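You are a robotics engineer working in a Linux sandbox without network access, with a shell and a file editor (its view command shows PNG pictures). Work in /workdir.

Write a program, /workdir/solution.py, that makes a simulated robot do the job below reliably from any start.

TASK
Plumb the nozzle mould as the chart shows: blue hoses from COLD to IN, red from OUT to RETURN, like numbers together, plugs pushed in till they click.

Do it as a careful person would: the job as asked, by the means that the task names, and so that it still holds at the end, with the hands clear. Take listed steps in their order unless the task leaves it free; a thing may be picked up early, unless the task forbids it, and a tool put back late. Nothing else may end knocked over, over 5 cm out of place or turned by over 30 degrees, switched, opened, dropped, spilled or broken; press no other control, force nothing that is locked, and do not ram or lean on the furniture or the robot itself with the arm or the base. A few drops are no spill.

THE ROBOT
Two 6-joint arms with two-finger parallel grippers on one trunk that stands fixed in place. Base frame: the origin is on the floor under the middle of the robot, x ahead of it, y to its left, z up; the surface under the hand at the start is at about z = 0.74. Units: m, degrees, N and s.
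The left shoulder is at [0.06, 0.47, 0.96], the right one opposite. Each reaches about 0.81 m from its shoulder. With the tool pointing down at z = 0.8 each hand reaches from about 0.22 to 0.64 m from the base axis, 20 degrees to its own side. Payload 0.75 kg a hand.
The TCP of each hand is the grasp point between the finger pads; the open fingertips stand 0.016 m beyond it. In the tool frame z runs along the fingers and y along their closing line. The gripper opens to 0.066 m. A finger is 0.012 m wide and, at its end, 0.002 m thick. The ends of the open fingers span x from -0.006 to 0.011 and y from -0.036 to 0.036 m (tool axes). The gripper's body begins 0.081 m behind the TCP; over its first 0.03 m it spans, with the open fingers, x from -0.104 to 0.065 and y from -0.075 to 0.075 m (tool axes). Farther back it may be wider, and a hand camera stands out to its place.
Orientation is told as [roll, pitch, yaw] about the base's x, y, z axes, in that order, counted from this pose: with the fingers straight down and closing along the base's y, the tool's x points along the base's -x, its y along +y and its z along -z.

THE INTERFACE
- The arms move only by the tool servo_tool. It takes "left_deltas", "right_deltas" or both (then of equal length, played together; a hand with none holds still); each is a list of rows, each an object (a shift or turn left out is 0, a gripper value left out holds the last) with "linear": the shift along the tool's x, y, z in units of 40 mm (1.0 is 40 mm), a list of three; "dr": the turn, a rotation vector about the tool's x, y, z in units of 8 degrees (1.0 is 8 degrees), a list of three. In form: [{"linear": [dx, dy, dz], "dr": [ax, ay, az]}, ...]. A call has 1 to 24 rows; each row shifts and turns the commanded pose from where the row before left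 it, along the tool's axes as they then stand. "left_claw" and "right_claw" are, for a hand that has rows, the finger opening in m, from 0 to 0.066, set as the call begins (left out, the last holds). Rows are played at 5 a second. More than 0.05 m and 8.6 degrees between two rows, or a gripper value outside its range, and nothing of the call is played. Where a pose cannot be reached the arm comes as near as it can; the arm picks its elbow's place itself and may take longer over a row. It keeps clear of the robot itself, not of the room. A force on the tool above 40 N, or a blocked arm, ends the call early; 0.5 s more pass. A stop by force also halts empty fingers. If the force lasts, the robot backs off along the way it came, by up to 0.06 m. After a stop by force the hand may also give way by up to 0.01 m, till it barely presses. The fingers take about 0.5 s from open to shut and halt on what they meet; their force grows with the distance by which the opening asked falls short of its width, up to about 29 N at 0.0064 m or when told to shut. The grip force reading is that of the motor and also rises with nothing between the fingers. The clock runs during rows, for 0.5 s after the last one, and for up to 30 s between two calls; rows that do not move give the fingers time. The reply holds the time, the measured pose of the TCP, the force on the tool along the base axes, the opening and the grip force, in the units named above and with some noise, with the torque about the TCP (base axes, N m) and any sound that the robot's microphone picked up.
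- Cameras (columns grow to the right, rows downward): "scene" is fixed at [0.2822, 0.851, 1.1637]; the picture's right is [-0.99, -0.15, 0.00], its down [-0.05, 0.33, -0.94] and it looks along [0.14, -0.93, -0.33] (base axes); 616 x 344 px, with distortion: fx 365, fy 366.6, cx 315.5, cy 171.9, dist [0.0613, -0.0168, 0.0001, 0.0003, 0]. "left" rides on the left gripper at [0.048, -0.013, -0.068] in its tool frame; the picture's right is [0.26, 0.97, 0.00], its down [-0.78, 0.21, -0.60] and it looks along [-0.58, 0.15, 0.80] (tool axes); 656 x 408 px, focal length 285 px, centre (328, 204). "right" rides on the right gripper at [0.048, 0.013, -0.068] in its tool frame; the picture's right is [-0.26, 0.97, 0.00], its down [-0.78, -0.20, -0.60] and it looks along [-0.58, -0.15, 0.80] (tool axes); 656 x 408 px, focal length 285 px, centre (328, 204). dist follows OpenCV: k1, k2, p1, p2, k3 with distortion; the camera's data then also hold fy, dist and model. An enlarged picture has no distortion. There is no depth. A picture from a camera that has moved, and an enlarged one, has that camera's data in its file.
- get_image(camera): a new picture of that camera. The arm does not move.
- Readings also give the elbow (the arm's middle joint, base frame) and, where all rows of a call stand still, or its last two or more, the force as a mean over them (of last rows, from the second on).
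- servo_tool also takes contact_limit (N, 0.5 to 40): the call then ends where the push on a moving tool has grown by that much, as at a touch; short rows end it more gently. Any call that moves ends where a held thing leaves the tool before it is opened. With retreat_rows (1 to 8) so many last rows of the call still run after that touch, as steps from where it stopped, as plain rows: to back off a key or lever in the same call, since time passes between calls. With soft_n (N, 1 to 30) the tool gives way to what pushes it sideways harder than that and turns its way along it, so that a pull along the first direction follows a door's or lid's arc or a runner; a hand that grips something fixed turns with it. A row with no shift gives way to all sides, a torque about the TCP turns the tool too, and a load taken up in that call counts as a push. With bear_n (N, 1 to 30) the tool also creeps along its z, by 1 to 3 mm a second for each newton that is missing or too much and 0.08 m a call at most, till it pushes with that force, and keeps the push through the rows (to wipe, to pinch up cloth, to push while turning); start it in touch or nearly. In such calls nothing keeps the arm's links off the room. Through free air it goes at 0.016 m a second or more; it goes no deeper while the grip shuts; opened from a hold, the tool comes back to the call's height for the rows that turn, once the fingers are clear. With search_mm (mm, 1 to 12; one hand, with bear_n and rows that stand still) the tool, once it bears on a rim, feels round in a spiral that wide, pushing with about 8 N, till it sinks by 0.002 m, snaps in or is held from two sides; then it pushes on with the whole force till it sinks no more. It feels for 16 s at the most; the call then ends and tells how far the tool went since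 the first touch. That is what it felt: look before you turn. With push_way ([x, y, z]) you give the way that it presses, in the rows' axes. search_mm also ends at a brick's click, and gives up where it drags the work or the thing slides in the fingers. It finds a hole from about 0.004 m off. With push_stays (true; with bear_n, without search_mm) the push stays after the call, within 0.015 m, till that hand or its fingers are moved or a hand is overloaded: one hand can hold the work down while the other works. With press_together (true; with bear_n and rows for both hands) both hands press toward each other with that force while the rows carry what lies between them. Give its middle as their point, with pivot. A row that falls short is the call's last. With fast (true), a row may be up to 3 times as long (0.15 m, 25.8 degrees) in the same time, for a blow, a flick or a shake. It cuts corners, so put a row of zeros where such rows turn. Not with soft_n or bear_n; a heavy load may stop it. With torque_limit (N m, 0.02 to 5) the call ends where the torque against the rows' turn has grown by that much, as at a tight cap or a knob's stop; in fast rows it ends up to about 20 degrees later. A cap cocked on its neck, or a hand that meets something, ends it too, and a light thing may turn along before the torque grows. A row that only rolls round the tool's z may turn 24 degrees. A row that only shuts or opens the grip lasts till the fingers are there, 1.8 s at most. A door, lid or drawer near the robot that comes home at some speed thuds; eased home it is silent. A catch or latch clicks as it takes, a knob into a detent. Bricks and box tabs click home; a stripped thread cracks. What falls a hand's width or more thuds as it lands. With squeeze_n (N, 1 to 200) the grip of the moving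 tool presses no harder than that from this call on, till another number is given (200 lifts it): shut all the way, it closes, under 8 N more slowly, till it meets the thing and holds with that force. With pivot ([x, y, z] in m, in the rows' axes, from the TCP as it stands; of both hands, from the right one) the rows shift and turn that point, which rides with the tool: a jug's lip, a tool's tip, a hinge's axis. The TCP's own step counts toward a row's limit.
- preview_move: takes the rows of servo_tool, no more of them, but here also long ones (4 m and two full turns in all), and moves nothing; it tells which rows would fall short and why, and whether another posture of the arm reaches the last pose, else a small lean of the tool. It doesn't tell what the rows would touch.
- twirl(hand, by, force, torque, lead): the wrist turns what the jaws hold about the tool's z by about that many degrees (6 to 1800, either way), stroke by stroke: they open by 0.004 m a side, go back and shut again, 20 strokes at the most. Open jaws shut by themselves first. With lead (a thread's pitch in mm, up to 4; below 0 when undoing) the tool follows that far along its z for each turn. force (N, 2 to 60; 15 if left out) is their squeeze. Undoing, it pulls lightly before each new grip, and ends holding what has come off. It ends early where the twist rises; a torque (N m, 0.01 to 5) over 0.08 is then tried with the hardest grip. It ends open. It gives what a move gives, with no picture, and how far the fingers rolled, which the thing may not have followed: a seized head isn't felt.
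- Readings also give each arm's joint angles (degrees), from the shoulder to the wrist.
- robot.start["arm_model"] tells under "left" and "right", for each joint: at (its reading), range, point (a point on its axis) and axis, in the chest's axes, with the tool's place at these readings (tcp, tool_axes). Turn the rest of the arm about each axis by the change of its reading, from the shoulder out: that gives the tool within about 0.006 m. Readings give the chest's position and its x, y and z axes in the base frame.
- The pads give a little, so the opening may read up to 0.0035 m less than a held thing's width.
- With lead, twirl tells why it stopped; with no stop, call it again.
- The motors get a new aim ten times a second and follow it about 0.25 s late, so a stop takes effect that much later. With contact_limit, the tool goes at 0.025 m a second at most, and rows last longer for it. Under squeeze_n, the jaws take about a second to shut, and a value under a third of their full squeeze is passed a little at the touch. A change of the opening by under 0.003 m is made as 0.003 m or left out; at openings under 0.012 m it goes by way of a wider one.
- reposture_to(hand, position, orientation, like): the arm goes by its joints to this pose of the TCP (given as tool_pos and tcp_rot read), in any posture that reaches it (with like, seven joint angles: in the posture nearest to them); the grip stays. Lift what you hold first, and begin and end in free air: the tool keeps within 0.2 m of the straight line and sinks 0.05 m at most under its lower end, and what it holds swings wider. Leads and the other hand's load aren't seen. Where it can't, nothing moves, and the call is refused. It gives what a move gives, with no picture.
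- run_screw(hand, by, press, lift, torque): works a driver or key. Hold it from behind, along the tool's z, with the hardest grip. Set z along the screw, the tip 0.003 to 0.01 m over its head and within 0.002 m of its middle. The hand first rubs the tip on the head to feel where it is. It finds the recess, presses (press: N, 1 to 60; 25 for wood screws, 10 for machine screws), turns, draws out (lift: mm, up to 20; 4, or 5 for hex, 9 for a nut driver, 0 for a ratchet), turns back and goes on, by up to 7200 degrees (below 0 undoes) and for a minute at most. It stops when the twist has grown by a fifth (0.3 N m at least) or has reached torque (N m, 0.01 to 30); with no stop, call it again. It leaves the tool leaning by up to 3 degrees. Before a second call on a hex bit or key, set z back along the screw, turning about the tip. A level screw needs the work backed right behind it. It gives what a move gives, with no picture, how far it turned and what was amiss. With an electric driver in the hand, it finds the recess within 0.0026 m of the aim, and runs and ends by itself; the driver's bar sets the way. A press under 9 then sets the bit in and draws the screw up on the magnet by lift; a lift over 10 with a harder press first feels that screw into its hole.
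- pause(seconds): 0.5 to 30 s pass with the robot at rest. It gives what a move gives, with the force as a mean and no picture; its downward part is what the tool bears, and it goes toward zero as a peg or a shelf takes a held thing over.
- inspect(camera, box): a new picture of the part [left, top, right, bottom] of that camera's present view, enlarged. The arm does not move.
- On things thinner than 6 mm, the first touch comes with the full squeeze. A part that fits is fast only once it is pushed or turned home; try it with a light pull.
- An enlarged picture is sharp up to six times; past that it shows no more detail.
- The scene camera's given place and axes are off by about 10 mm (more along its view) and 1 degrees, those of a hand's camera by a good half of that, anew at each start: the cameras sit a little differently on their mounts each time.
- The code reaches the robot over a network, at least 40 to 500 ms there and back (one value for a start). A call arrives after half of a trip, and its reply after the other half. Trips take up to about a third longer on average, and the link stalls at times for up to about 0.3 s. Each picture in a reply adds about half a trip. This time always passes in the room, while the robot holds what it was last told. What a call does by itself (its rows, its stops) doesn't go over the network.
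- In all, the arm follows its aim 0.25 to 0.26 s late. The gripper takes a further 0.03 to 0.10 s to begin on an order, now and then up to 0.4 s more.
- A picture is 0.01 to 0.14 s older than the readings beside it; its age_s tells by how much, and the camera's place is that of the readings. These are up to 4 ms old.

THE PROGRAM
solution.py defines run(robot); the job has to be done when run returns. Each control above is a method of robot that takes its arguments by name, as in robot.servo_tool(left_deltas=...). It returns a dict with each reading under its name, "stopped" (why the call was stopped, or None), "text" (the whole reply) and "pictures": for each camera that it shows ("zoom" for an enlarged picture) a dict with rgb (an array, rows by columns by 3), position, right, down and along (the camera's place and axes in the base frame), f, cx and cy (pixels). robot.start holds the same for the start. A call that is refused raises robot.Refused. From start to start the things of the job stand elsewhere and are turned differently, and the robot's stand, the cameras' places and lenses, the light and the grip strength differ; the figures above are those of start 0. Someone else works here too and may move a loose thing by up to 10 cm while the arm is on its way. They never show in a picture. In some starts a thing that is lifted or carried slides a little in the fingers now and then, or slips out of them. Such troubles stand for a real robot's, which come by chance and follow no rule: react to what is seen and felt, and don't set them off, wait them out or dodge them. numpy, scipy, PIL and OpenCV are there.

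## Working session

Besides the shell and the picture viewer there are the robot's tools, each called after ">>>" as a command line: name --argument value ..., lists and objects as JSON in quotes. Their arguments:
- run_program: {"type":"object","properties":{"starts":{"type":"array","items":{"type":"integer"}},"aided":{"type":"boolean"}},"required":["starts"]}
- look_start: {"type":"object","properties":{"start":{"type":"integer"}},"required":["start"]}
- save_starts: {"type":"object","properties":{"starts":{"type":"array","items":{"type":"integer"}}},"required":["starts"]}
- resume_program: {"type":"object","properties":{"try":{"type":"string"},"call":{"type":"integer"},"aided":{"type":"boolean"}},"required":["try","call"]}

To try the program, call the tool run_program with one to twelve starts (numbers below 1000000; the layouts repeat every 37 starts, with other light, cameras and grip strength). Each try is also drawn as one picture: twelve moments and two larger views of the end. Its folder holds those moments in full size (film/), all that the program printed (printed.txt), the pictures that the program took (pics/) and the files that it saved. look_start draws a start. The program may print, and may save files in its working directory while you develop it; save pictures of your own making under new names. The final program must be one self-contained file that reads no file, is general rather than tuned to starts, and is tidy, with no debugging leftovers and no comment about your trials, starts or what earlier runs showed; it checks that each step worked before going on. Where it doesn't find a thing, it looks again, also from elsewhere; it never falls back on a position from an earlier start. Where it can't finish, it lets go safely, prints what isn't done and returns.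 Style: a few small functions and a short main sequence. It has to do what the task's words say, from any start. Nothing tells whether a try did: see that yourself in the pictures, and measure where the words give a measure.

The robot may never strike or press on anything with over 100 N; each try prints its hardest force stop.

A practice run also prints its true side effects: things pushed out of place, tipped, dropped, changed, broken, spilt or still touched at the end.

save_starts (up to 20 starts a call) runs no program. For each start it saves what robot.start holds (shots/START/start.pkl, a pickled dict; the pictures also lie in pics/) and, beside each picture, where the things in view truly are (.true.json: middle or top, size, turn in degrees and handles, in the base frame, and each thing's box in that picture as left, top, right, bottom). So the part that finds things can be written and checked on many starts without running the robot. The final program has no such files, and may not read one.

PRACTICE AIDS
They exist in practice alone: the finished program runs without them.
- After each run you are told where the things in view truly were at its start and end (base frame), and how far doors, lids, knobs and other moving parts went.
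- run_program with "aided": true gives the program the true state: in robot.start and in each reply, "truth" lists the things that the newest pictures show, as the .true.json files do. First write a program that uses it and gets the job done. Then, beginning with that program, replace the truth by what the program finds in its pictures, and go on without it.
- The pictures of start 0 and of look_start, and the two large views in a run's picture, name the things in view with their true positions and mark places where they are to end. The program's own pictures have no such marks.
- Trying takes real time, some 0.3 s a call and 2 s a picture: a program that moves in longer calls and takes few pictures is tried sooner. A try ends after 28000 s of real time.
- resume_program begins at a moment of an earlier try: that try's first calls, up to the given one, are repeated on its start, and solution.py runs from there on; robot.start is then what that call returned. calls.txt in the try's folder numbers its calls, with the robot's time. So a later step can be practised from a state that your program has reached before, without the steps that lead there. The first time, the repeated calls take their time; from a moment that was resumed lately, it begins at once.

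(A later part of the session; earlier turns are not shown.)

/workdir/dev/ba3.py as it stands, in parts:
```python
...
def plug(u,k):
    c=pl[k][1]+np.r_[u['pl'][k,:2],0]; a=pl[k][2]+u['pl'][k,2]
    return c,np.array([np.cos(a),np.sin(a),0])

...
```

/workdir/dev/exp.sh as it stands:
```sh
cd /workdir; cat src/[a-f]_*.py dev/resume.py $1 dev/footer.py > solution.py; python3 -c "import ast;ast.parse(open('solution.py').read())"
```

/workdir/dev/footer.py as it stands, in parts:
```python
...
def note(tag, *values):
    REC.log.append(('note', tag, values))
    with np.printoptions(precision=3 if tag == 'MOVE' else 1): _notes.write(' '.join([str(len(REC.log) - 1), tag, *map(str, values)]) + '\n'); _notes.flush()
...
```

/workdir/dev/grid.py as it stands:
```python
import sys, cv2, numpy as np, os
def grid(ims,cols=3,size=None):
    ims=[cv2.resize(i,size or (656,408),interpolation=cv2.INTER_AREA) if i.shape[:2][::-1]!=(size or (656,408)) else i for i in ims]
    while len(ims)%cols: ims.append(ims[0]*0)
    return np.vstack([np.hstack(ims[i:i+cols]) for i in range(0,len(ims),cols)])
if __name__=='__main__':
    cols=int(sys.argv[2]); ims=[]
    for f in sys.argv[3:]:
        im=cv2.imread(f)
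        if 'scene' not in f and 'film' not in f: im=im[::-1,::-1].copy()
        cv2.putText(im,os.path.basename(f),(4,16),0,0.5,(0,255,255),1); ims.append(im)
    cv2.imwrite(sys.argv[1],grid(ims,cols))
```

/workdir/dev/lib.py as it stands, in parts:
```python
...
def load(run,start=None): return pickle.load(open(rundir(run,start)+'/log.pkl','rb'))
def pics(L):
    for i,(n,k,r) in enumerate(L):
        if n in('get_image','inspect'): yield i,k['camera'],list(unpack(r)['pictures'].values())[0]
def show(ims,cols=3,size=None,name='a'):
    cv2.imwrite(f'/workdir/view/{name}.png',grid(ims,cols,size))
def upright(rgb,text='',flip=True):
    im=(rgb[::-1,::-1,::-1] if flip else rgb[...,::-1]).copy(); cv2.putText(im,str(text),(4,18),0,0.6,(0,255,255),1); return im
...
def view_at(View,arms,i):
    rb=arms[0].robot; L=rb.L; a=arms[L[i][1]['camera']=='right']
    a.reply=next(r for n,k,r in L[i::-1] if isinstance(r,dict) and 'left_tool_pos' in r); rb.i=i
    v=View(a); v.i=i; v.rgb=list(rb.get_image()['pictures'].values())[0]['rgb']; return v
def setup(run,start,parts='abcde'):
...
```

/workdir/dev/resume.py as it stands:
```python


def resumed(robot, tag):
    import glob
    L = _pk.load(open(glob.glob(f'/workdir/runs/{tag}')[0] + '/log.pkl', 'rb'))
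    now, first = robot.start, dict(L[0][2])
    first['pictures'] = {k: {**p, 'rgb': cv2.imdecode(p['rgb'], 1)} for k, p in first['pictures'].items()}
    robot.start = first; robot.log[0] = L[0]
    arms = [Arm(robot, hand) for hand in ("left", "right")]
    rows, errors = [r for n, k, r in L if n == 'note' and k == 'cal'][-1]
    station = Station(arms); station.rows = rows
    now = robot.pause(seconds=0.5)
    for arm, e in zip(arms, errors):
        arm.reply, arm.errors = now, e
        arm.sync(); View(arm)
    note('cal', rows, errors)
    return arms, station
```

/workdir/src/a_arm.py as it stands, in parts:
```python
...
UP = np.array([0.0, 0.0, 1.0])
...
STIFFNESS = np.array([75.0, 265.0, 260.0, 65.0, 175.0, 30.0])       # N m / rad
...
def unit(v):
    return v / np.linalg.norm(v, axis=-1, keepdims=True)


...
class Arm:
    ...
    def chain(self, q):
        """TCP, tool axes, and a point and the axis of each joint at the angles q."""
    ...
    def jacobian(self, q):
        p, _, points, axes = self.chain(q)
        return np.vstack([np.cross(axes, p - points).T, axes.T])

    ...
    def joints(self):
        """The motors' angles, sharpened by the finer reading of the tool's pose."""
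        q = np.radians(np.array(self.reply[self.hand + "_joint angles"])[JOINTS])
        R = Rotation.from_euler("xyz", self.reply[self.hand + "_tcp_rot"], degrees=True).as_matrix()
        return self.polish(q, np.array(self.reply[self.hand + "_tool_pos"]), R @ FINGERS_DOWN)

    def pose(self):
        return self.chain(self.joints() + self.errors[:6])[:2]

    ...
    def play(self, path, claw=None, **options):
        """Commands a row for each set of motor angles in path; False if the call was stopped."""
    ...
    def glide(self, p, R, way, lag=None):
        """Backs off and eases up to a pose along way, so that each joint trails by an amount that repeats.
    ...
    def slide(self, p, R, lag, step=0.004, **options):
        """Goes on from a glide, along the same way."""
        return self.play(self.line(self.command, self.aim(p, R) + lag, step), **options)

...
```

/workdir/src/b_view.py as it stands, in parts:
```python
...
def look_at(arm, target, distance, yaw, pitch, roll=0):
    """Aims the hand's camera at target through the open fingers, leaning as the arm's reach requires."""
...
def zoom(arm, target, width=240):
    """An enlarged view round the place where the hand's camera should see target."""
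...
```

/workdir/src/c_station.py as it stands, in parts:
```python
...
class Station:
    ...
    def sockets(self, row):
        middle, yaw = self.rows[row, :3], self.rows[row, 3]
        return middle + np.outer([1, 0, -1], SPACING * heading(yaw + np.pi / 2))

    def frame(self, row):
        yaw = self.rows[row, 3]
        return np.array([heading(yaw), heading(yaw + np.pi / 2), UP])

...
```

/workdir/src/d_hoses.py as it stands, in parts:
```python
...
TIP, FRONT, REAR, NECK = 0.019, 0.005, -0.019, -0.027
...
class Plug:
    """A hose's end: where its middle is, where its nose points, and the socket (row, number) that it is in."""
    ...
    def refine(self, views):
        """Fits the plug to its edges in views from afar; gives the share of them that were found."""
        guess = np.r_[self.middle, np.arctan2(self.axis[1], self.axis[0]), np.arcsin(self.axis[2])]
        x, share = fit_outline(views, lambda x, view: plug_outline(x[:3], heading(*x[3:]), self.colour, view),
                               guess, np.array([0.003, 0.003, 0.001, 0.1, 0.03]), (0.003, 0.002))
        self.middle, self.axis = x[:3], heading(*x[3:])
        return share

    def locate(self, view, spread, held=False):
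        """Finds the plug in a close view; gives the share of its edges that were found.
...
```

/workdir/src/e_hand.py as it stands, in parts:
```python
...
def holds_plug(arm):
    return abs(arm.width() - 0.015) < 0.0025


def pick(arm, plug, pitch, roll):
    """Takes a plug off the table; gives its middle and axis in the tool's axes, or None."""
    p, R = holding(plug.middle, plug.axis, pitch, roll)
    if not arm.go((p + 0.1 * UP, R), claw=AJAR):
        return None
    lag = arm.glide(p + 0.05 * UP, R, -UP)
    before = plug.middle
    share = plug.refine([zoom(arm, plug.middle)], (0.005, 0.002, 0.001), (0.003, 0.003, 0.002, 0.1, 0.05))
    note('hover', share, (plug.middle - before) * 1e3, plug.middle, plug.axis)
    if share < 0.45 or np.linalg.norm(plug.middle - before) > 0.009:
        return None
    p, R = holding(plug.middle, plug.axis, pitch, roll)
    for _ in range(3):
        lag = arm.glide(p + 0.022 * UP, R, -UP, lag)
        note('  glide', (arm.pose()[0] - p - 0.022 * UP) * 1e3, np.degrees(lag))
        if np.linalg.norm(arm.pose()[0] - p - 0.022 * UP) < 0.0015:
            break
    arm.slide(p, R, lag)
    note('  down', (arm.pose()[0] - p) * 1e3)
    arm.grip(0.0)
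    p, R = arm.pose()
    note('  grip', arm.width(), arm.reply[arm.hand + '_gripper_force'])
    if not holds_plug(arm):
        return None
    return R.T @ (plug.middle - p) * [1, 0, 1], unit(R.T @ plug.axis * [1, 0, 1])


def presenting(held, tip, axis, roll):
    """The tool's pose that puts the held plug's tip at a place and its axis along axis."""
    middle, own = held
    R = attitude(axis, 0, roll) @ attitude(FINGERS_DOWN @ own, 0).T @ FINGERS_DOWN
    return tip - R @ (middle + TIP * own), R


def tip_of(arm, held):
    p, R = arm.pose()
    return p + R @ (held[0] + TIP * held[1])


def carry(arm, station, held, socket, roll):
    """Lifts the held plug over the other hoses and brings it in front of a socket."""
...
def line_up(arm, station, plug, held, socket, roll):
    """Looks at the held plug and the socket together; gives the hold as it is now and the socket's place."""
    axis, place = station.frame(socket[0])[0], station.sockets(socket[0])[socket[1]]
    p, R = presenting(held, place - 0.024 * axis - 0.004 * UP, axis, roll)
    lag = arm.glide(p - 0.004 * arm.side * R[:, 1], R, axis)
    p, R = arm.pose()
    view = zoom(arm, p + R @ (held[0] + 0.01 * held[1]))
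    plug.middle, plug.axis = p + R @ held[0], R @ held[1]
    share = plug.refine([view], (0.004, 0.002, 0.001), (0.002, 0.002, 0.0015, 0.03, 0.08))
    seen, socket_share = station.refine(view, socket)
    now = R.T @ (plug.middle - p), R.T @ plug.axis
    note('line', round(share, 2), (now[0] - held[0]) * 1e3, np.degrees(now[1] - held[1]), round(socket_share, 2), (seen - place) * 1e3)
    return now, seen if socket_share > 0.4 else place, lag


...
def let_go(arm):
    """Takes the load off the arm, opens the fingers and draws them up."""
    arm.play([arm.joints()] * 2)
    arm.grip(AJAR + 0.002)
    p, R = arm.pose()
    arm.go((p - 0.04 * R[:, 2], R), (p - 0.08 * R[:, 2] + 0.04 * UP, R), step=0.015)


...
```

View /workdir/view/a.png

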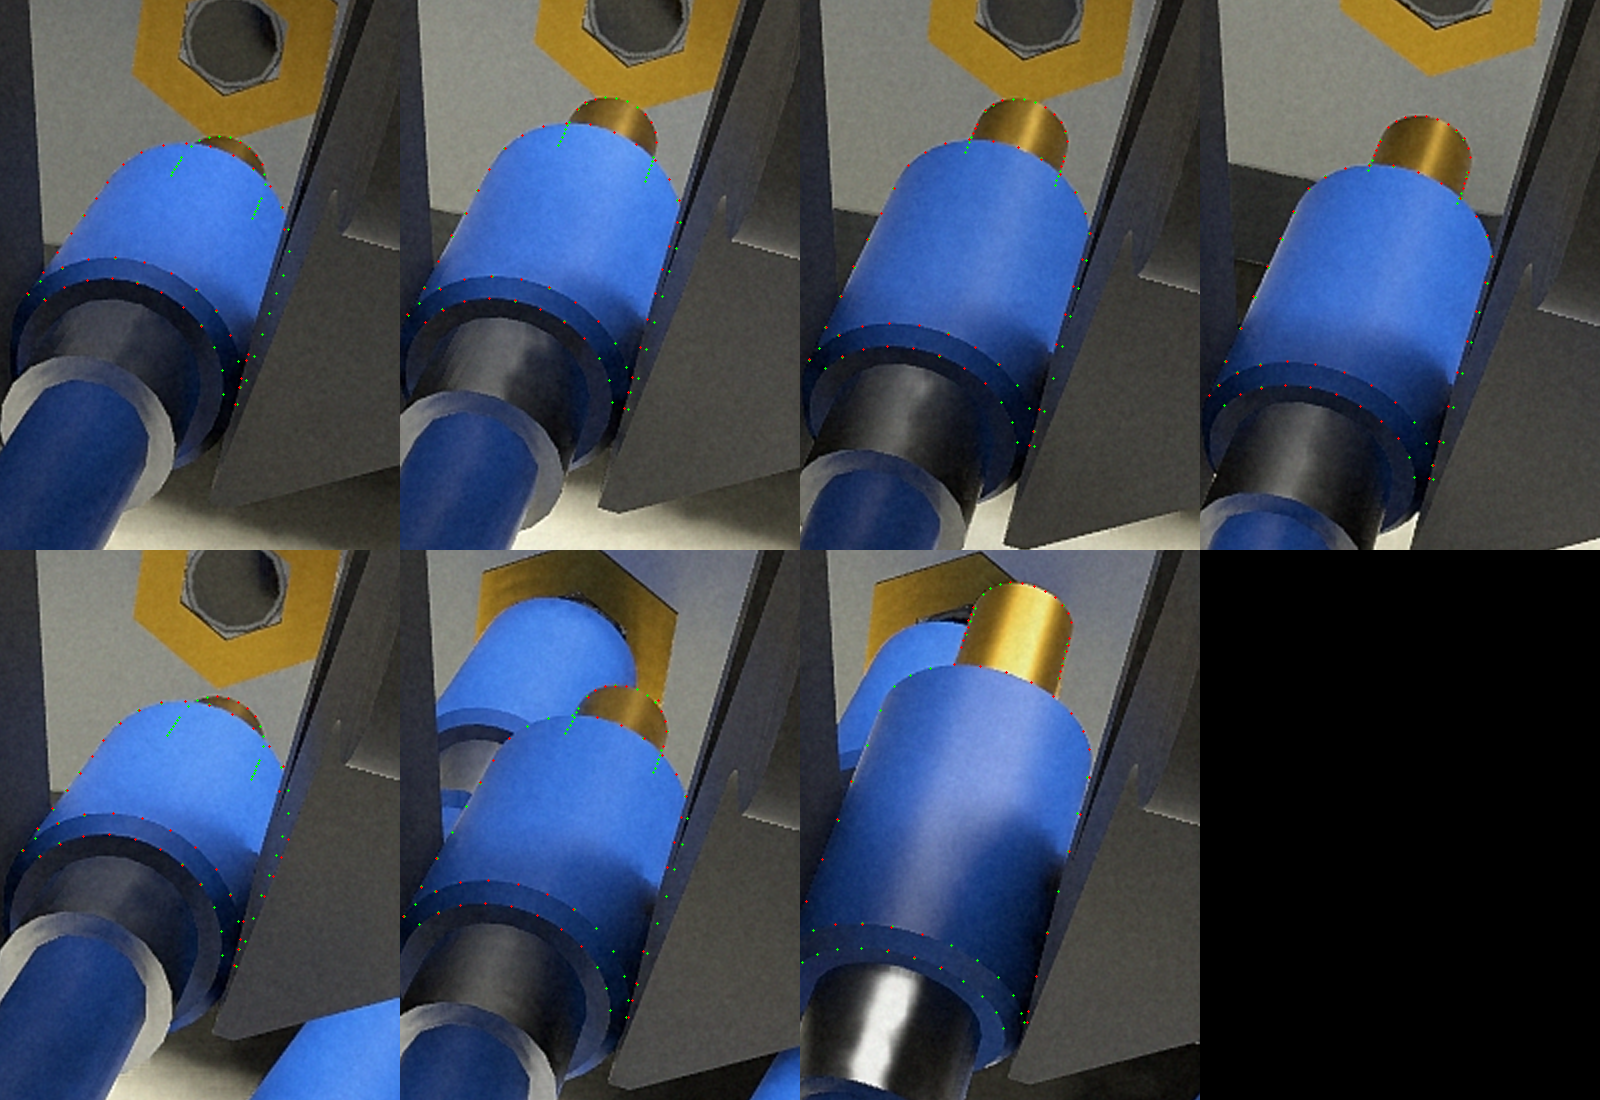

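```bash
cd /workdir; python3 - <<'EOF'
s=open('src/e_hand.py').read()
s=s.replace("plug.refine([zoom(arm, plug.middle)], (0.005, 0.002, 0.001), (0.003, 0.003, 0.002, 0.1, 0.05))","plug.locate(zoom(arm, plug.middle), (0.004, 0.004, 0.002, 0.12, 0.04))")
s=s.replace("plug.refine([view], (0.004, 0.002, 0.001), (0.002, 0.002, 0.0015, 0.03, 0.08))","plug.locate(view, (0.003, 0.0007, 0.0025, 0.015, 0.12), held=True)")
s=s.replace("place - 0.024 * axis - 0.004 * UP","place - 0.024 * axis - 0.006 * UP")
open('src/e_hand.py','w').write(s)
EOF
cat >> dev/lib.py <<'EOF'
def callno(run,start,idx,base=0):
    return base+sum(1 for n,k,r in load(run,start)[1:idx+1] if n!='note')
EOF
cd dev; python3 -c "
from lib import *
print(callno(19,0,32,59),[ (i,load(19,0)[i][0]) for i in (30,31,32,33,34)], load(19,0)[32][2]['time_s'])"; sed -n 82,88p ../runs/019_start0/calls.txt
cat > exp9.py <<'EOF'
def press(arm, held, axis, lag, force, rows=4):
    q = arm.joints()
    lever = tip_of(arm, held) - arm.pose()[0]
    give = arm.jacobian(q).T @ np.r_[axis, np.cross(lever, axis)] / STIFFNESS
    return arm.play(list(np.linspace(arm.command, q + lag + force * give, rows + 1)[1:]))
def run(robot):
    arms, station = resumed(robot, '016_start0')
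    arm, eye = arms; socket = (1, 0); roll = 0
    axis, left, _ = station.frame(1); place = station.sockets(1)[0]
    look_at(eye, place - 0.01 * axis, 0.3, np.radians(70), 15)
    held = np.array([-0.0111, 0, 0.0181]), unit(np.array([-47.6, 0, 31.4])); plug = Plug('blue', None, None)
    for dy, dz in (0, 0), (0, 0), (0, 1), (1, 0), (0, -1), (-1, 0), (0, 2), (2, 0), (0, -2), (-2, 0), (0, 3), (3, 0):
        held, place, lag = line_up(arm, station, plug, held, socket, roll)
        goal = place + (dy * left + dz * UP) / 1e3
        for k in range(8):
            lag = lag + 0.6 * (arm.glide(*presenting(held, goal - 0.003 * axis, axis, roll), axis, lag) - lag)
            off = tip_of(arm, held) - goal
            if np.linalg.norm(np.cross(off, axis)) < 0.0006: break
        out = [(tip_of(arm, held) - place) * 1e3]
        arm.slide(*presenting(held, goal + 0.003 * axis, axis, roll), lag, step=0.0015)
        out.append((tip_of(arm, held) - place) * 1e3)
        zoom(eye, place - 0.01 * axis, 110)
        for f in 5, 9:
            press(arm, held, axis, lag, f)
            out.append((tip_of(arm, held) - place) * 1e3)
        zoom(eye, place - 0.01 * axis, 110)
        note('RES', dy, dz, k, *out, arm.reply['left_ft_force'])
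        arm.play([arm.joints() + lag] * 2)
        arm.slide(*presenting(held, goal - 0.02 * axis, axis, roll), lag, step=0.003)
EOF
cd ..; sh dev/exp.sh dev/exp9.py
```

```text
82 [(30, 'servo_tool'), (31, 'note'), (32, 'servo_tool'), (33, 'servo_tool'), (34, 'inspect')] 168.7
82 168.7 s servo_tool
83 172.3 s servo_tool
84 172.7 s inspect
85 176.4 s servo_tool
86 180.0 s servo_tool
87 183.5 s servo_tool
88 187.1 s servo_tool
```

>>> resume_program --try "019_start0" --call 82

```text
start 0: the program ran to its end; ended at 596 s after 175 calls; force stops 0; side effects: none; picture: runs/020_start0/film.png
truly, at the start (base frame, m): blue hose middle [0.428, 0.173, 0.748]; blue hose plug middle [0.467, 0.358, 0.748], turned -41.0 degrees; blue hose plug middle [0.512, 0.002, 0.748], turned -129.0 degrees; blue hose middle [0.341, 0.155, 0.745]; blue hose plug middle [0.404, 0.332, 0.748], turned -48.0 degrees; blue hose plug middle [0.41, -0.019, 0.748], turned -130.0 degrees; blue hose middle [0.436, 0.157, 0.745]; blue hose plug middle [0.509, 0.33, 0.748], turned -50.0 degrees; blue hose plug middle [0.496, -0.019, 0.748], turned -131.0 degrees; red hose middle [0.246, -0.261, 0.743]; red hose plug middle [0.296, -0.081, 0.748], turned -44.0 degrees; red hose plug middle [0.327, -0.43, 0.748], turned -126.0 degrees; red hose middle [0.441, -0.351, 0.745]; red hose plug middle [0.489, -0.17, 0.748], turned -43.0 degrees; red hose plug middle [0.525, -0.519, 0.748], turned -124.0 degrees; red hose middle [0.385, -0.277, 0.747]
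truly, at the end (base frame, m): blue hose middle [0.417, 0.178, 0.748]; blue hose plug middle [0.468, 0.358, 0.748], turned -44.0 degrees; blue hose plug middle [0.497, 0.008, 0.748], turned -127.0 degrees; blue hose middle [0.341, 0.155, 0.745]; blue hose plug middle [0.404, 0.332, 0.748], turned -48.0 degrees; blue hose plug middle [0.41, -0.019, 0.748], turned -130.0 degrees; blue hose middle [0.436, 0.157, 0.745]; blue hose plug middle [0.509, 0.33, 0.748], turned -50.0 degrees; blue hose plug middle [0.496, -0.019, 0.748], turned -131.0 degrees; red hose middle [0.246, -0.261, 0.743]; red hose plug middle [0.296, -0.081, 0.748], turned -44.0 degrees; red hose middle [0.441, -0.351, 0.745]; red hose plug middle [0.489, -0.17, 0.748], turned -43.0 degrees; red hose plug middle [0.525, -0.519, 0.748], turned -124.0 degrees; red hose middle [0.385, -0.277, 0.747]; red hose plug middle [0.436, -0.099, 0.748], turned -44.0 degrees
calls 201 real 138 cpu 8
```

```bash
cd /workdir; tail -n +5 runs/020_start0/notes.txt; cd dev; python3 - <<'EOF'
from lib import *
L=load(20,0); ims=[upright(p['rgb'],i) for i,c,p in pics(L) if L[i][0]=='inspect' and c=='right']; show(ims[:24],4,(410,255))
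EOF
```

```text
10 line 0.05 [-2.8 -0.1 -2.6] [2.7 0.1 3.8] 0.0 [0. 0. 0.]
24 RES 0 0 7 [-1.9  0.3  0.8] [ 4.3  1.5 -0.3] [17.8 14.7  1.1] [29.  27.5  1.6] [-12.4, 8.7, 2.8]
29 line 0.07 [ 0.3  0.2 -0.1] [ 0.9 -0.1  1.1] 0.0 [0. 0. 0.]
38 RES 0 0 2 [-3.  -0.1 -0.3] [ 3.3  0.3 -0.5] [17.4 11.7  2. ] [28.5 24.5  2.4] [-13.5, 10.5, 1.1]
43 line 0.13 [-0.1 -0.3  0.8] [0.9 0.1 1.1] 0.0 [0. 0. 0.]
57 RES 0 1 7 [-2.8 -0.1  0.9] [ 2.9 -0.2  1.3] [15.6 12.3  2.6] [29.1 28.1  3. ] [-6.6, 3.6, 3.3]
62 line 0.09 [1.  0.2 0.1] [ 0.9 -0.1  1.1] 0.0 [0. 0. 0.]
73 RES 1 0 4 [-2.8  1.3 -0.4] [ 2.3  1.1 -1.3] [15.3 13.5 -0.2] [28.2 27.1  1.8] [-4.5, -0.1, 1.8]
78 line 0.11 [-0.  -0.2 -0.5] [-0.3  0.2 -0.3] 0.0 [0. 0. 0.]
87 RES 0 -1 2 [-3.4  0.3 -1.2] [ 3.4 -0.5  0. ] [16.3 12.2  1.7] [27.9 24.6  2.7] [-11.0, 6.5, 2.2]
92 line 0.07 [-0.9 -0.7  1.1] [0.1 0.3 0.1] 0.0 [0. 0. 0.]
100 RES -1 0 1 [-2.4 -0.5  0.4] [ 2.3  0.2 -0.7] [14.  13.1 -0.3] [29.2 30.8  0.8] [-5.0, 4.9, 0.4]
105 line 0.09 [0.3 0.  0.2] [ 0.2 -0.   0.2] 0.0 [0. 0. 0.]
119 RES 0 2 7 [-2.3  0.5  3. ] [2.8 0.4 0.8] [16.2 11.9  3. ] [29.1 24.3  3.8] [-11.7, 9.8, 3.3]
124 line 0.11 [ 0.5  0.3 -0.5] [ 0.3 -0.1  0.3] 0.0 [0. 0. 0.]
132 RES 2 0 1 [-2.8  2.2 -0.2] [ 1.7  3.5 -0.9] [14.8 17.1 -0.5] [35.4 41.5  0.8] [-4.2, 5.0, 0.8]
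137 line 0.09 [-0.3 -0.3  0.3] [0.2 0.1 0.3] 0.0 [0. 0. 0.]
145 RES 0 -2 1 [-2.8 -0.2 -1.8] [ 1.9 -0.2 -2.4] [13.8 11.8 -2. ] [28.6 28.1 -0.2] [-5.4, 2.2, 3.3]
150 line 0.11 [ 0.8  0.4 -0.5] [ 0.1 -0.2  0.2] 0.0 [0. 0. 0.]
161 RES -2 0 4 [-3.4 -1.8 -0.4] [ 2.7 -2.9 -0. ] [17.  11.8  0.5] [27.8 20.7  2.7] [-15.7, 11.3, 3.1]
166 line 0.09 [-0.4 -0.3  1. ] [0.9 0.2 0.9] 0.0 [0. 0. 0.]
179 RES 0 3 6 [-3.9 -0.3  2.7] [4.2 0.3 4.6] [17.8 14.4  4.8] [28.9 23.5  7.6] [-8.8, 1.3, 4.6]
184 line 0.11 [-0.5 -0.5  0.2] [-0.7  0.2 -0.8] 0.0 [0. 0. 0.]
198 RES 3 0 7 [-4.   3.  -0.3] [ 3.3  2.3 -0.8] [17.7 14.6  0.3] [29.3 25.2  2.2] [-10.2, 6.3, 5.3]
```

View /workdir/view/a.png

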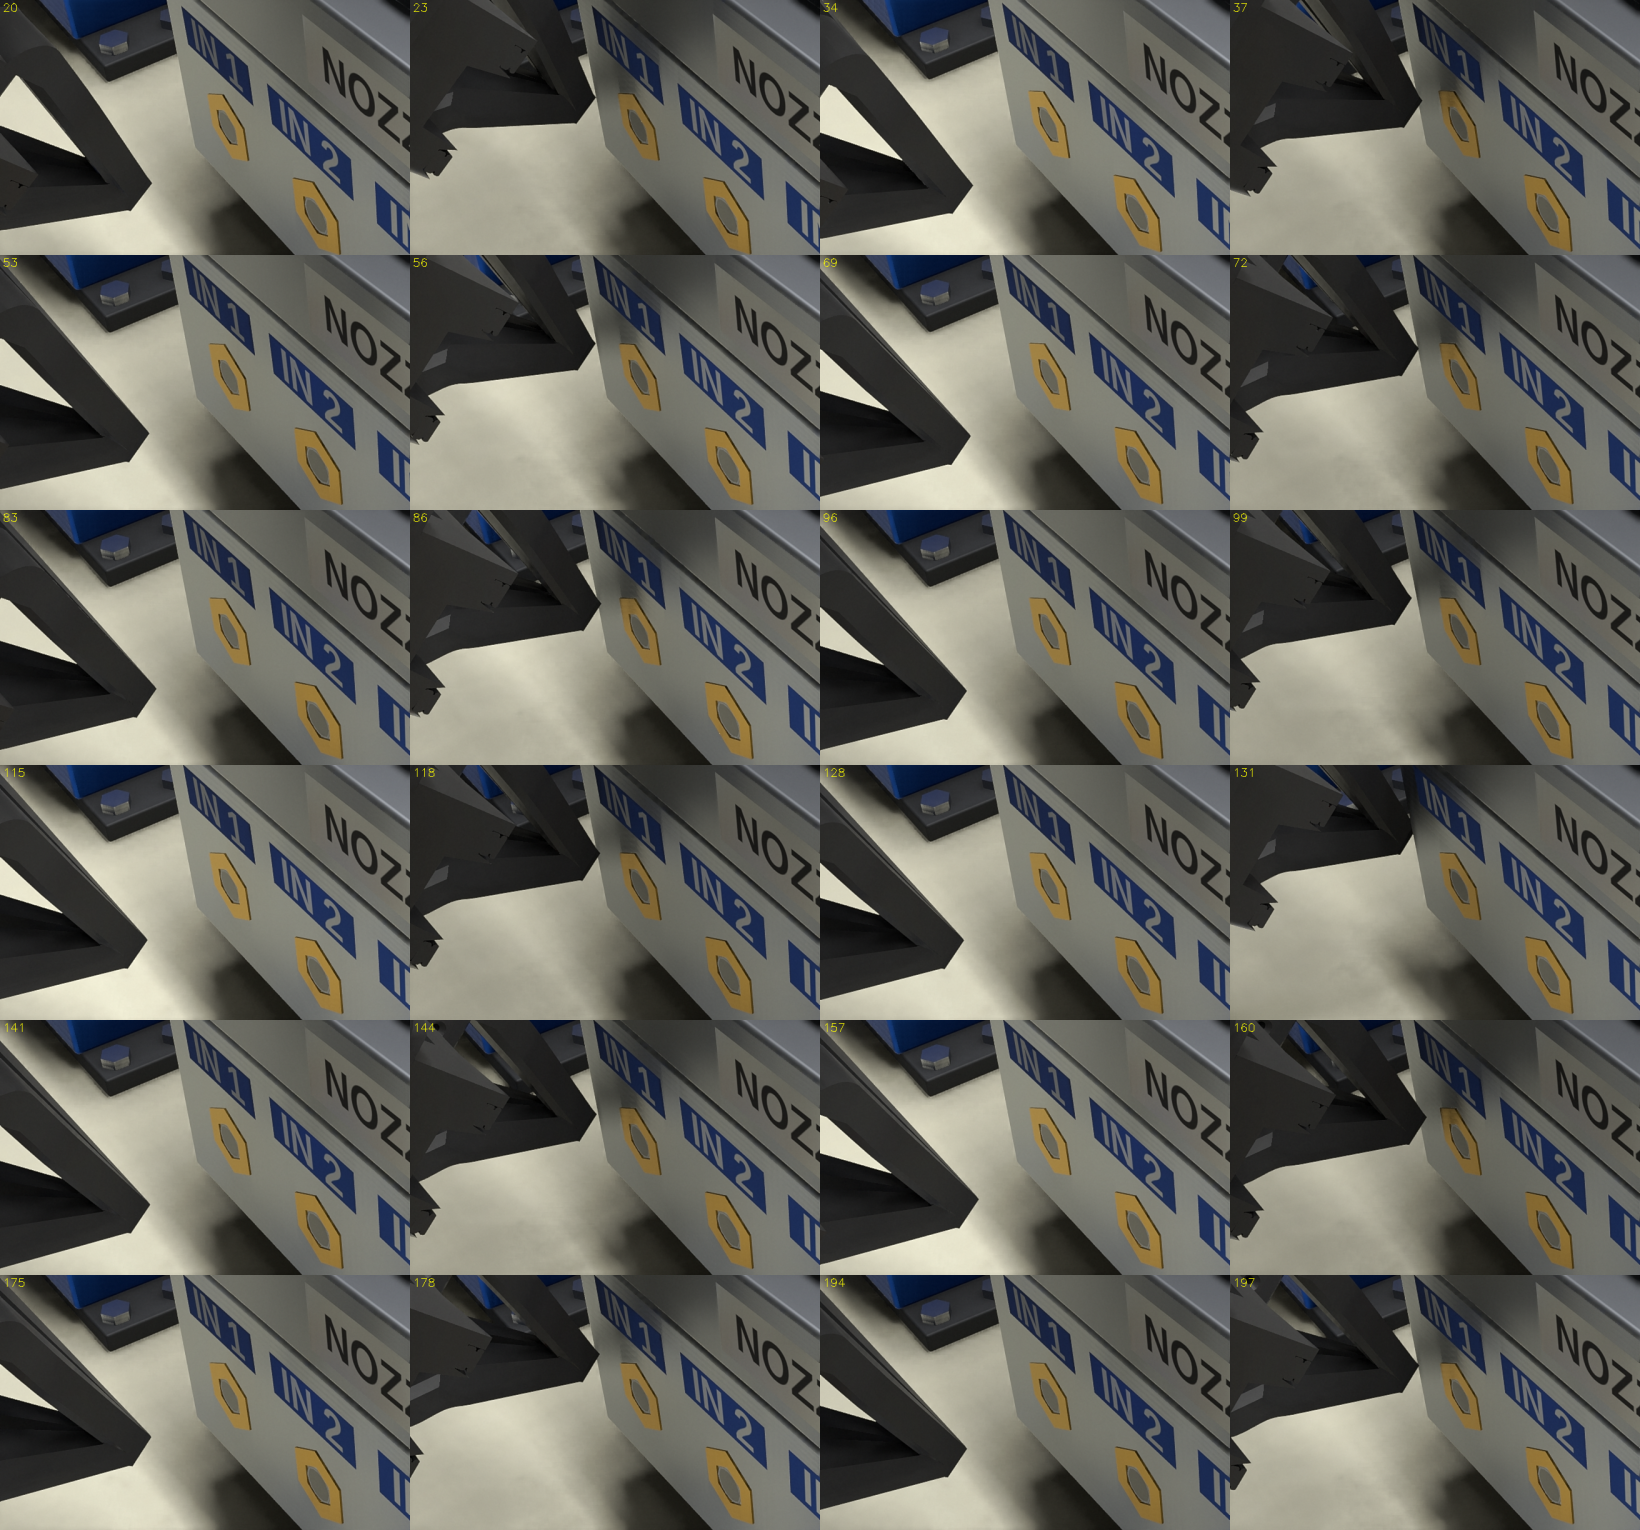

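```bash
cd /workdir; python3 - <<'EOF'
s=open('dev/exp9.py').read()
s=s.replace("""    look_at(eye, place - 0.01 * axis, 0.3, np.radians(70), 15)
    held = np.array([-0.0111, 0, 0.0181]), unit(np.array([-47.6, 0, 31.4])); plug = Plug('blue', None, None)
""","""    plug = Plug('blue', np.array([0.4106, -0.0231, 0.7478]), unit(np.array([43.3, -37, 0])))
    held = pick(arm, plug, 28, 0); carry(arm, station, held, socket, 0)
    look_at(eye, place - 0.01 * axis, 0.3, np.radians(70), 15)
""").replace("        goal = place +","        if not holds_plug(arm): return\n        goal = place +")
open('dev/exp9.py','w').write(s)
EOF
sh dev/exp.sh dev/exp9.py
```

```text
(no output)
```

>>> resume_program --try "016_start0" --call 59

```text
start 0: the program ran to its end; ended at 219 s after 48 calls; force stops 0; side effects: ch blue b is still touched; picture: runs/021_start0/film.png
truly, at the start (base frame, m): blue hose middle [0.428, 0.173, 0.748]; blue hose plug middle [0.467, 0.358, 0.748], turned -41.0 degrees; blue hose plug middle [0.512, 0.002, 0.748], turned -129.0 degrees; blue hose middle [0.341, 0.155, 0.745]; blue hose plug middle [0.404, 0.332, 0.748], turned -48.0 degrees; blue hose plug middle [0.41, -0.019, 0.748], turned -130.0 degrees; blue hose middle [0.436, 0.157, 0.745]; blue hose plug middle [0.509, 0.33, 0.748], turned -50.0 degrees; blue hose plug middle [0.496, -0.019, 0.748], turned -131.0 degrees; red hose middle [0.246, -0.261, 0.743]; red hose plug middle [0.296, -0.081, 0.748], turned -44.0 degrees; red hose plug middle [0.327, -0.43, 0.748], turned -126.0 degrees; red hose middle [0.441, -0.351, 0.745]; red hose plug middle [0.489, -0.17, 0.748], turned -43.0 degrees; red hose plug middle [0.525, -0.519, 0.748], turned -124.0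 degrees; red hose middle [0.385, -0.277, 0.747]
truly, at the end (base frame, m): blue hose middle [0.428, 0.173, 0.748]; blue hose plug middle [0.467, 0.358, 0.748], turned -41.0 degrees; blue hose plug middle [0.512, 0.002, 0.748], turned -129.0 degrees; blue hose middle [0.378, 0.16, 0.752]; blue hose plug middle [0.398, 0.337, 0.748], turned -39.0 degrees; blue hose plug middle [0.504, 0.049, 0.782], turned -91.0 degrees; blue hose middle [0.436, 0.157, 0.745]; blue hose plug middle [0.509, 0.33, 0.748], turned -50.0 degrees; blue hose plug middle [0.496, -0.019, 0.748], turned -131.0 degrees; red hose middle [0.246, -0.261, 0.743]; red hose plug middle [0.296, -0.081, 0.748], turned -44.0 degrees; red hose plug middle [0.327, -0.43, 0.748], turned -126.0 degrees; red hose middle [0.441, -0.351, 0.745]; red hose plug middle [0.489, -0.17, 0.748], turned -43.0 degrees; red hose plug middle [0.525, -0.519, 0.748], turned -124.0 degrees; red hose middle [0.385, -0.277, 0.747]
Traceback (most recent call last):
  File "solution.py", line 935, in run
    try: _run(REC)
         ~~~~^^^^^
  File "solution.py", line 892, in run
    lag = lag + 0.6 * (arm.glide(*presenting(held, goal - 0.003 * axis, axis, roll), axis, lag) - lag)
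                       ~~~~~~~~~^^^^^^^^^^^^^^^^^^^^^^^^^^^^^^^^^^^^^^^^^^^^^^^^^^^^^^^^^^^^^^^
  File "solution.py", line 188, in glide
    goal = self.aim(p, R)
  File "solution.py", line 182, in aim
    return self.solve(p, R) - self.errors[:6]
           ~~~~~~~~~~~~~~~~~^~~~~~~~~~~~~~~~~
TypeError: unsupported operand type(s) for -: 'NoneType' and 'float'

calls 61 real 58 cpu 3
```

```bash
cd /workdir; tail -n +5 runs/021_start0/notes.txt; cd dev; python3 - <<'EOF'
from lib import *
L=load(21,0); ims=[upright(p['rgb'],i) for i,c,p in pics(L) if L[i][0]=='inspect' and c=='right']; show([im[:330,100:520] for im in ims[:24]],6,(280,220))
EOF
```

```text
10 hover 1.0 [-0.2  0.2  0.1] [ 0.4 -0.   0.7] [ 0.8 -0.6 -0. ]
12   glide [-0.3  0.5 -0.8] [ 0.1 -0.5 -0.3 -0.  -0.1  0. ]
14   down [-0.9  1.   1. ]
16   grip 0.0146 28.8
21 line 0.68 [ 1.3 -0.3 -0.7] [ 0.1 -0.3  0.2] 1.0 [-0.2 -0.  -0.2]
30 RES 0 0 2 [-3.2  0.3  0.3] [ 1.8 -0.4 -0.5] [ 3.2 -0.4 -0.6] [ 4.6 -0.6 -0.7] [-7.0, -1.7, 1.3]
35 line 0.81 [-1.5  0.2 -2. ] [-3.1  0.3 -6.8] 1.0 [-0.4 -0.1 -0.2]
42 RES 0 0 0 [-2.6 -0.5  0. ] [ 1.8  0.2 -0.4] [ 2.4 -0.4 -0.1] [ 3.5  0.2 -0.2] [-11.3, 3.2, -0.1]
47 line 0.88 [-0.6  0.1 -2.2] [-2.2 -0.1 -7.2] 1.0 [-0.4 -0.1  0. ]
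55 RES 0 1 1 [-3.4  0.2  0.7] [2.6 0.4 0.5] [3.5 0.1 0.4] [ 4.9 -0.4  0.1] [-7.3, -1.7, 1.3]
60 line 0.89 [ 0.4 -0.2 -1.9] [-1.1  0.3 -6.5] 0.78 [-0.3 -0.1 -0. ]
```

View /workdir/view/a.png

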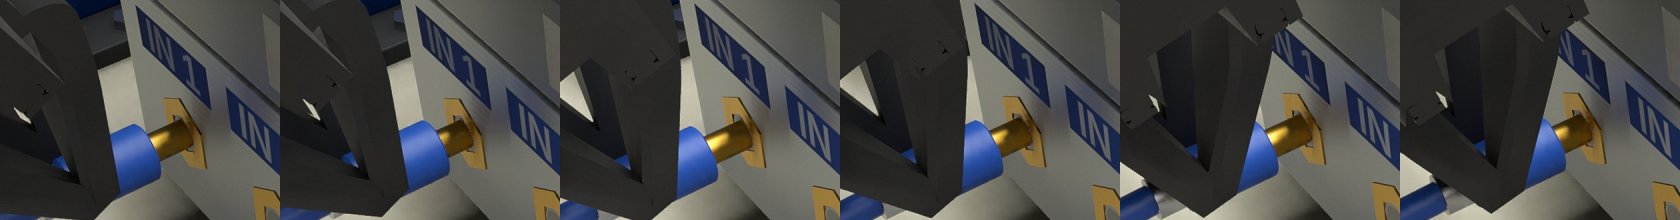

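```bash
cd /workdir/dev; python3 - <<'EOF'
from lib import *
ns,L,arms,st=setup(21,0); globals().update(ns)
ims=[]
for i,c,p in pics(L):
    if L[i][0]=='inspect' and c=='right':
        v=view_at(View,arms,i); ims.append(upright(p['rgb'],i)[140:350,220:480])
        pl=st.sockets(1)[0]; ax=st.frame(1)[0]
        P=Plug('blue',pl-0.016*ax,ax); s=P.locate(v,(0.003,0.001,0.001,0.05,0.08)); seen,ss=st.refine(v,(1,0))
        print(i,round(s,2),(P.middle+TIP*P.axis-seen)*1e3,np.degrees(P.axis),ss)
show(ims,3,(650,525))
EOF
```

```text
26 0.57 [ 2.8474 -1.7339  1.6738] [56.9655 -4.4893  4.1934] 0.8888888888888888
29 0.56 [ 4.1083  0.9669 -0.7834] [57.1086  3.5401 -2.9801] 0.8888888888888888
38 0.57 [ 1.2062  0.6311 -1.256 ] [57.1881  2.3045 -2.6496] 0.8888888888888888
41 0.51 [ 3.4793 -0.0519  0.0556] [57.2871 -0.9596 -0.2649] 0.8888888888888888
51 0.35 [ 1.7669 -0.1979  0.3726] [57.2952  0.0683 -0.2512] 0.8888888888888888
54 0.44 [ 3.7828  0.3823 -0.2015] [57.268   1.2811 -1.2399] 0.8888888888888888
```

View /workdir/view/a.png

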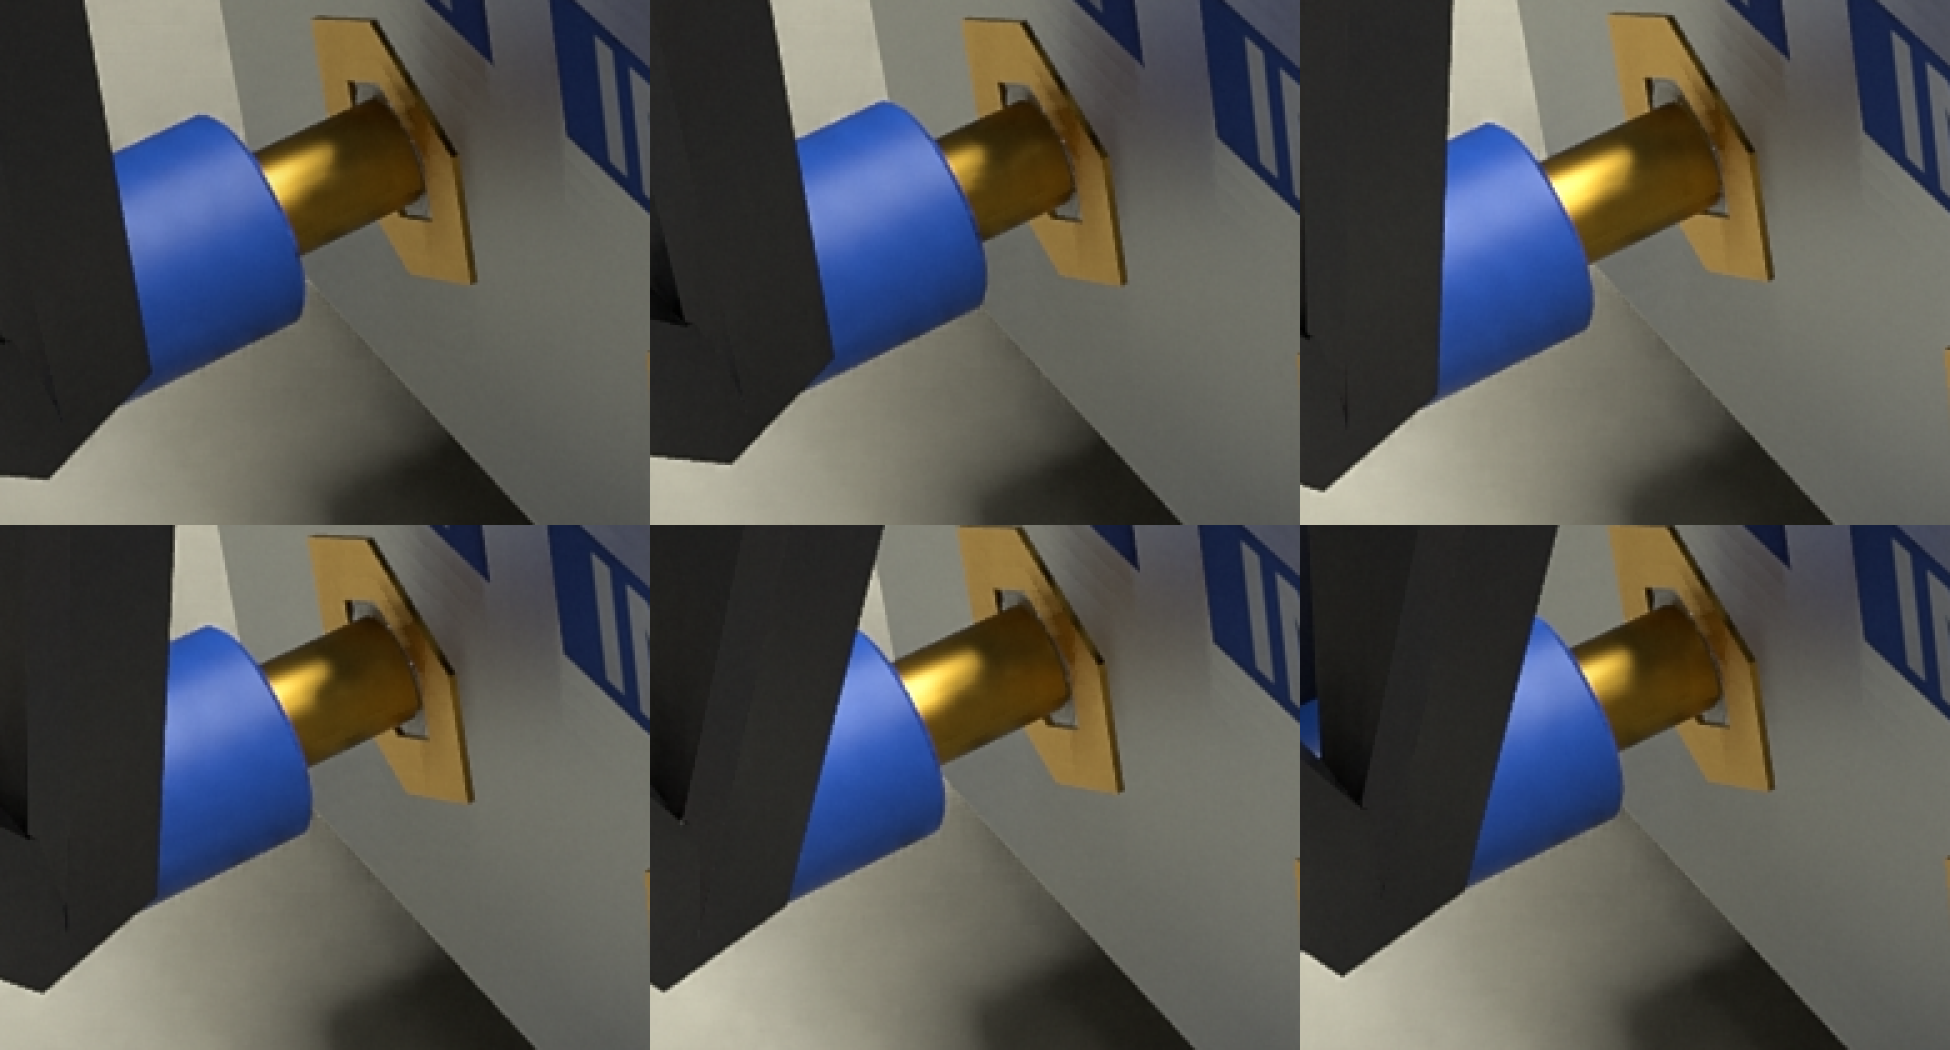

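```bash
cd /workdir; cat > dev/exp9.py <<'EOF'
def press(arm, held, axis, lag, force, rows=4, limit=0.06):
    q = arm.joints()
    lever = tip_of(arm, held) - arm.pose()[0]
    J = arm.jacobian(q)
    gives = [J.T @ np.r_[way, np.cross(lever, way)] / STIFFNESS for way in (axis, np.cross(UP, axis))]
    give = force * gives[0]; most = limit / np.linalg.norm(J[:3, 0])
    side = (np.clip(give[0], -most, most) - give[0]) / gives[1][0]
    return arm.play(list(np.linspace(arm.command, q + lag + give + side * gives[1], rows + 1)[1:])), side
def run(robot):
    arms, station = resumed(robot, '016_start0')
    arm, eye = arms; socket = (1, 0); roll = 0
    axis, left, _ = station.frame(1); place = station.sockets(1)[0]
    plug = Plug('blue', np.array([0.4106, -0.0231, 0.7478]), unit(np.array([43.3, -37, 0])))
    held = pick(arm, plug, 32, 0); carry(arm, station, held, socket, 0)
    for dy, dz in (0, -3), (3, 0), (-2, 0), (0, -2), (0, 2), (2, 0), (0, 0):
        held, place, lag = line_up(arm, station, plug, held, socket, roll)
        if not holds_plug(arm): return
        goal = place + (dy * left + dz * UP) / 1e3
        for k in range(8):
            lag = lag + 0.6 * (arm.glide(*presenting(held, goal - 0.003 * axis, axis, roll), axis, lag) - lag)
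            off = tip_of(arm, held) - goal
            if np.linalg.norm(np.cross(off, axis)) < 0.0006: break
        out = [(tip_of(arm, held) - place) * 1e3]
        arm.slide(*presenting(held, goal + 0.003 * axis, axis, roll), lag, step=0.0015)
        out.append((tip_of(arm, held) - place) * 1e3)
        for f in 5, 9:
            press(arm, held, axis, lag, f)
            out.append((tip_of(arm, held) - place) * 1e3)
        note('RES', dy, dz, k, *out, arm.reply['left_ft_force'])
        if dy == dz == 0: break
        back = lag - 1.5 * arm.drag
        press(arm, held, axis, back, -3)
        for _ in range(3):
            if (tip_of(arm, held) - place) @ axis > 0.001: press(arm, held, axis, back, -6)
        note('out', (tip_of(arm, held) - place) * 1e3)
        arm.slide(*presenting(held, goal - 0.02 * axis, axis, roll), back, step=0.003)
        note('out', (tip_of(arm, held) - place) * 1e3)
    for f in range(11, 30, 2):
        went, side = press(arm, held, axis, lag, f)
        note('push', f, round(side, 1), (tip_of(arm, held) - place) * 1e3, arm.reply['left_ft_force'], arm.sounds[-1], arm.reply['stopped'])
        if 'snap' in arm.sounds[-1] or not went: break
    for lim in range(60, 120, 5):
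        q = arm.joints(); J = arm.jacobian(q); c = q + lag; c[0] += np.sign(J[:3, 0] @ axis) * lim / 1e3 / np.linalg.norm(J[:3, 0])
        went = arm.play([(c + arm.command) / 2, c, c])
        note('lim', lim, np.linalg.norm(arm.order[0] - arm.chain(arm.joints())[0]) * 1e3, arm.reply['left_ft_force'], arm.reply['stopped'])
        if not went: break
    let_go(arm); zoom(arm, place)
EOF
sh dev/exp.sh dev/exp9.py
```

```text
(no output)
```

>>> resume_program --try "016_start0" --call 59

```text
start 0: the program ran to its end; ended at 348 s after 101 calls; force stops 1, the hardest at 40 N; side effects: none; picture: runs/022_start0/film.png
truly, at the start (base frame, m): blue hose middle [0.428, 0.173, 0.748]; blue hose plug middle [0.467, 0.358, 0.748], turned -41.0 degrees; blue hose plug middle [0.512, 0.002, 0.748], turned -129.0 degrees; blue hose middle [0.341, 0.155, 0.745]; blue hose plug middle [0.404, 0.332, 0.748], turned -48.0 degrees; blue hose plug middle [0.41, -0.019, 0.748], turned -130.0 degrees; blue hose middle [0.436, 0.157, 0.745]; blue hose plug middle [0.509, 0.33, 0.748], turned -50.0 degrees; blue hose plug middle [0.496, -0.019, 0.748], turned -131.0 degrees; red hose middle [0.246, -0.261, 0.743]; red hose plug middle [0.296, -0.081, 0.748], turned -44.0 degrees; red hose plug middle [0.327, -0.43, 0.748], turned -126.0 degrees; red hose middle [0.441, -0.351, 0.745]; red hose plug middle [0.489, -0.17, 0.748], turned -43.0 degrees; red hose plug middle [0.525, -0.519, 0.748], turned -124.0 degrees; red hose middle [0.385, -0.277, 0.747]
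truly, at the end (base frame, m): blue hose middle [0.428, 0.173, 0.748]; blue hose plug middle [0.467, 0.358, 0.748], turned -41.0 degrees; blue hose plug middle [0.512, 0.002, 0.748], turned -129.0 degrees; blue hose middle [0.401, 0.156, 0.758]; blue hose plug middle [0.395, 0.336, 0.748], turned -31.0 degrees; blue hose plug middle [0.54, 0.052, 0.789], turned -90.0 degrees; blue hose middle [0.436, 0.157, 0.745]; blue hose plug middle [0.509, 0.33, 0.748], turned -50.0 degrees; blue hose plug middle [0.496, -0.019, 0.748], turned -131.0 degrees; red hose middle [0.246, -0.261, 0.743]; red hose plug middle [0.296, -0.081, 0.748], turned -44.0 degrees; red hose plug middle [0.327, -0.43, 0.748], turned -126.0 degrees; red hose middle [0.441, -0.351, 0.745]; red hose plug middle [0.489, -0.17, 0.748], turned -43.0 degrees; red hose plug middle [0.525, -0.519, 0.748], turned -124.0 degrees; red hose middle [0.385, -0.277, 0.747]
calls 148 real 122 cpu 5
```

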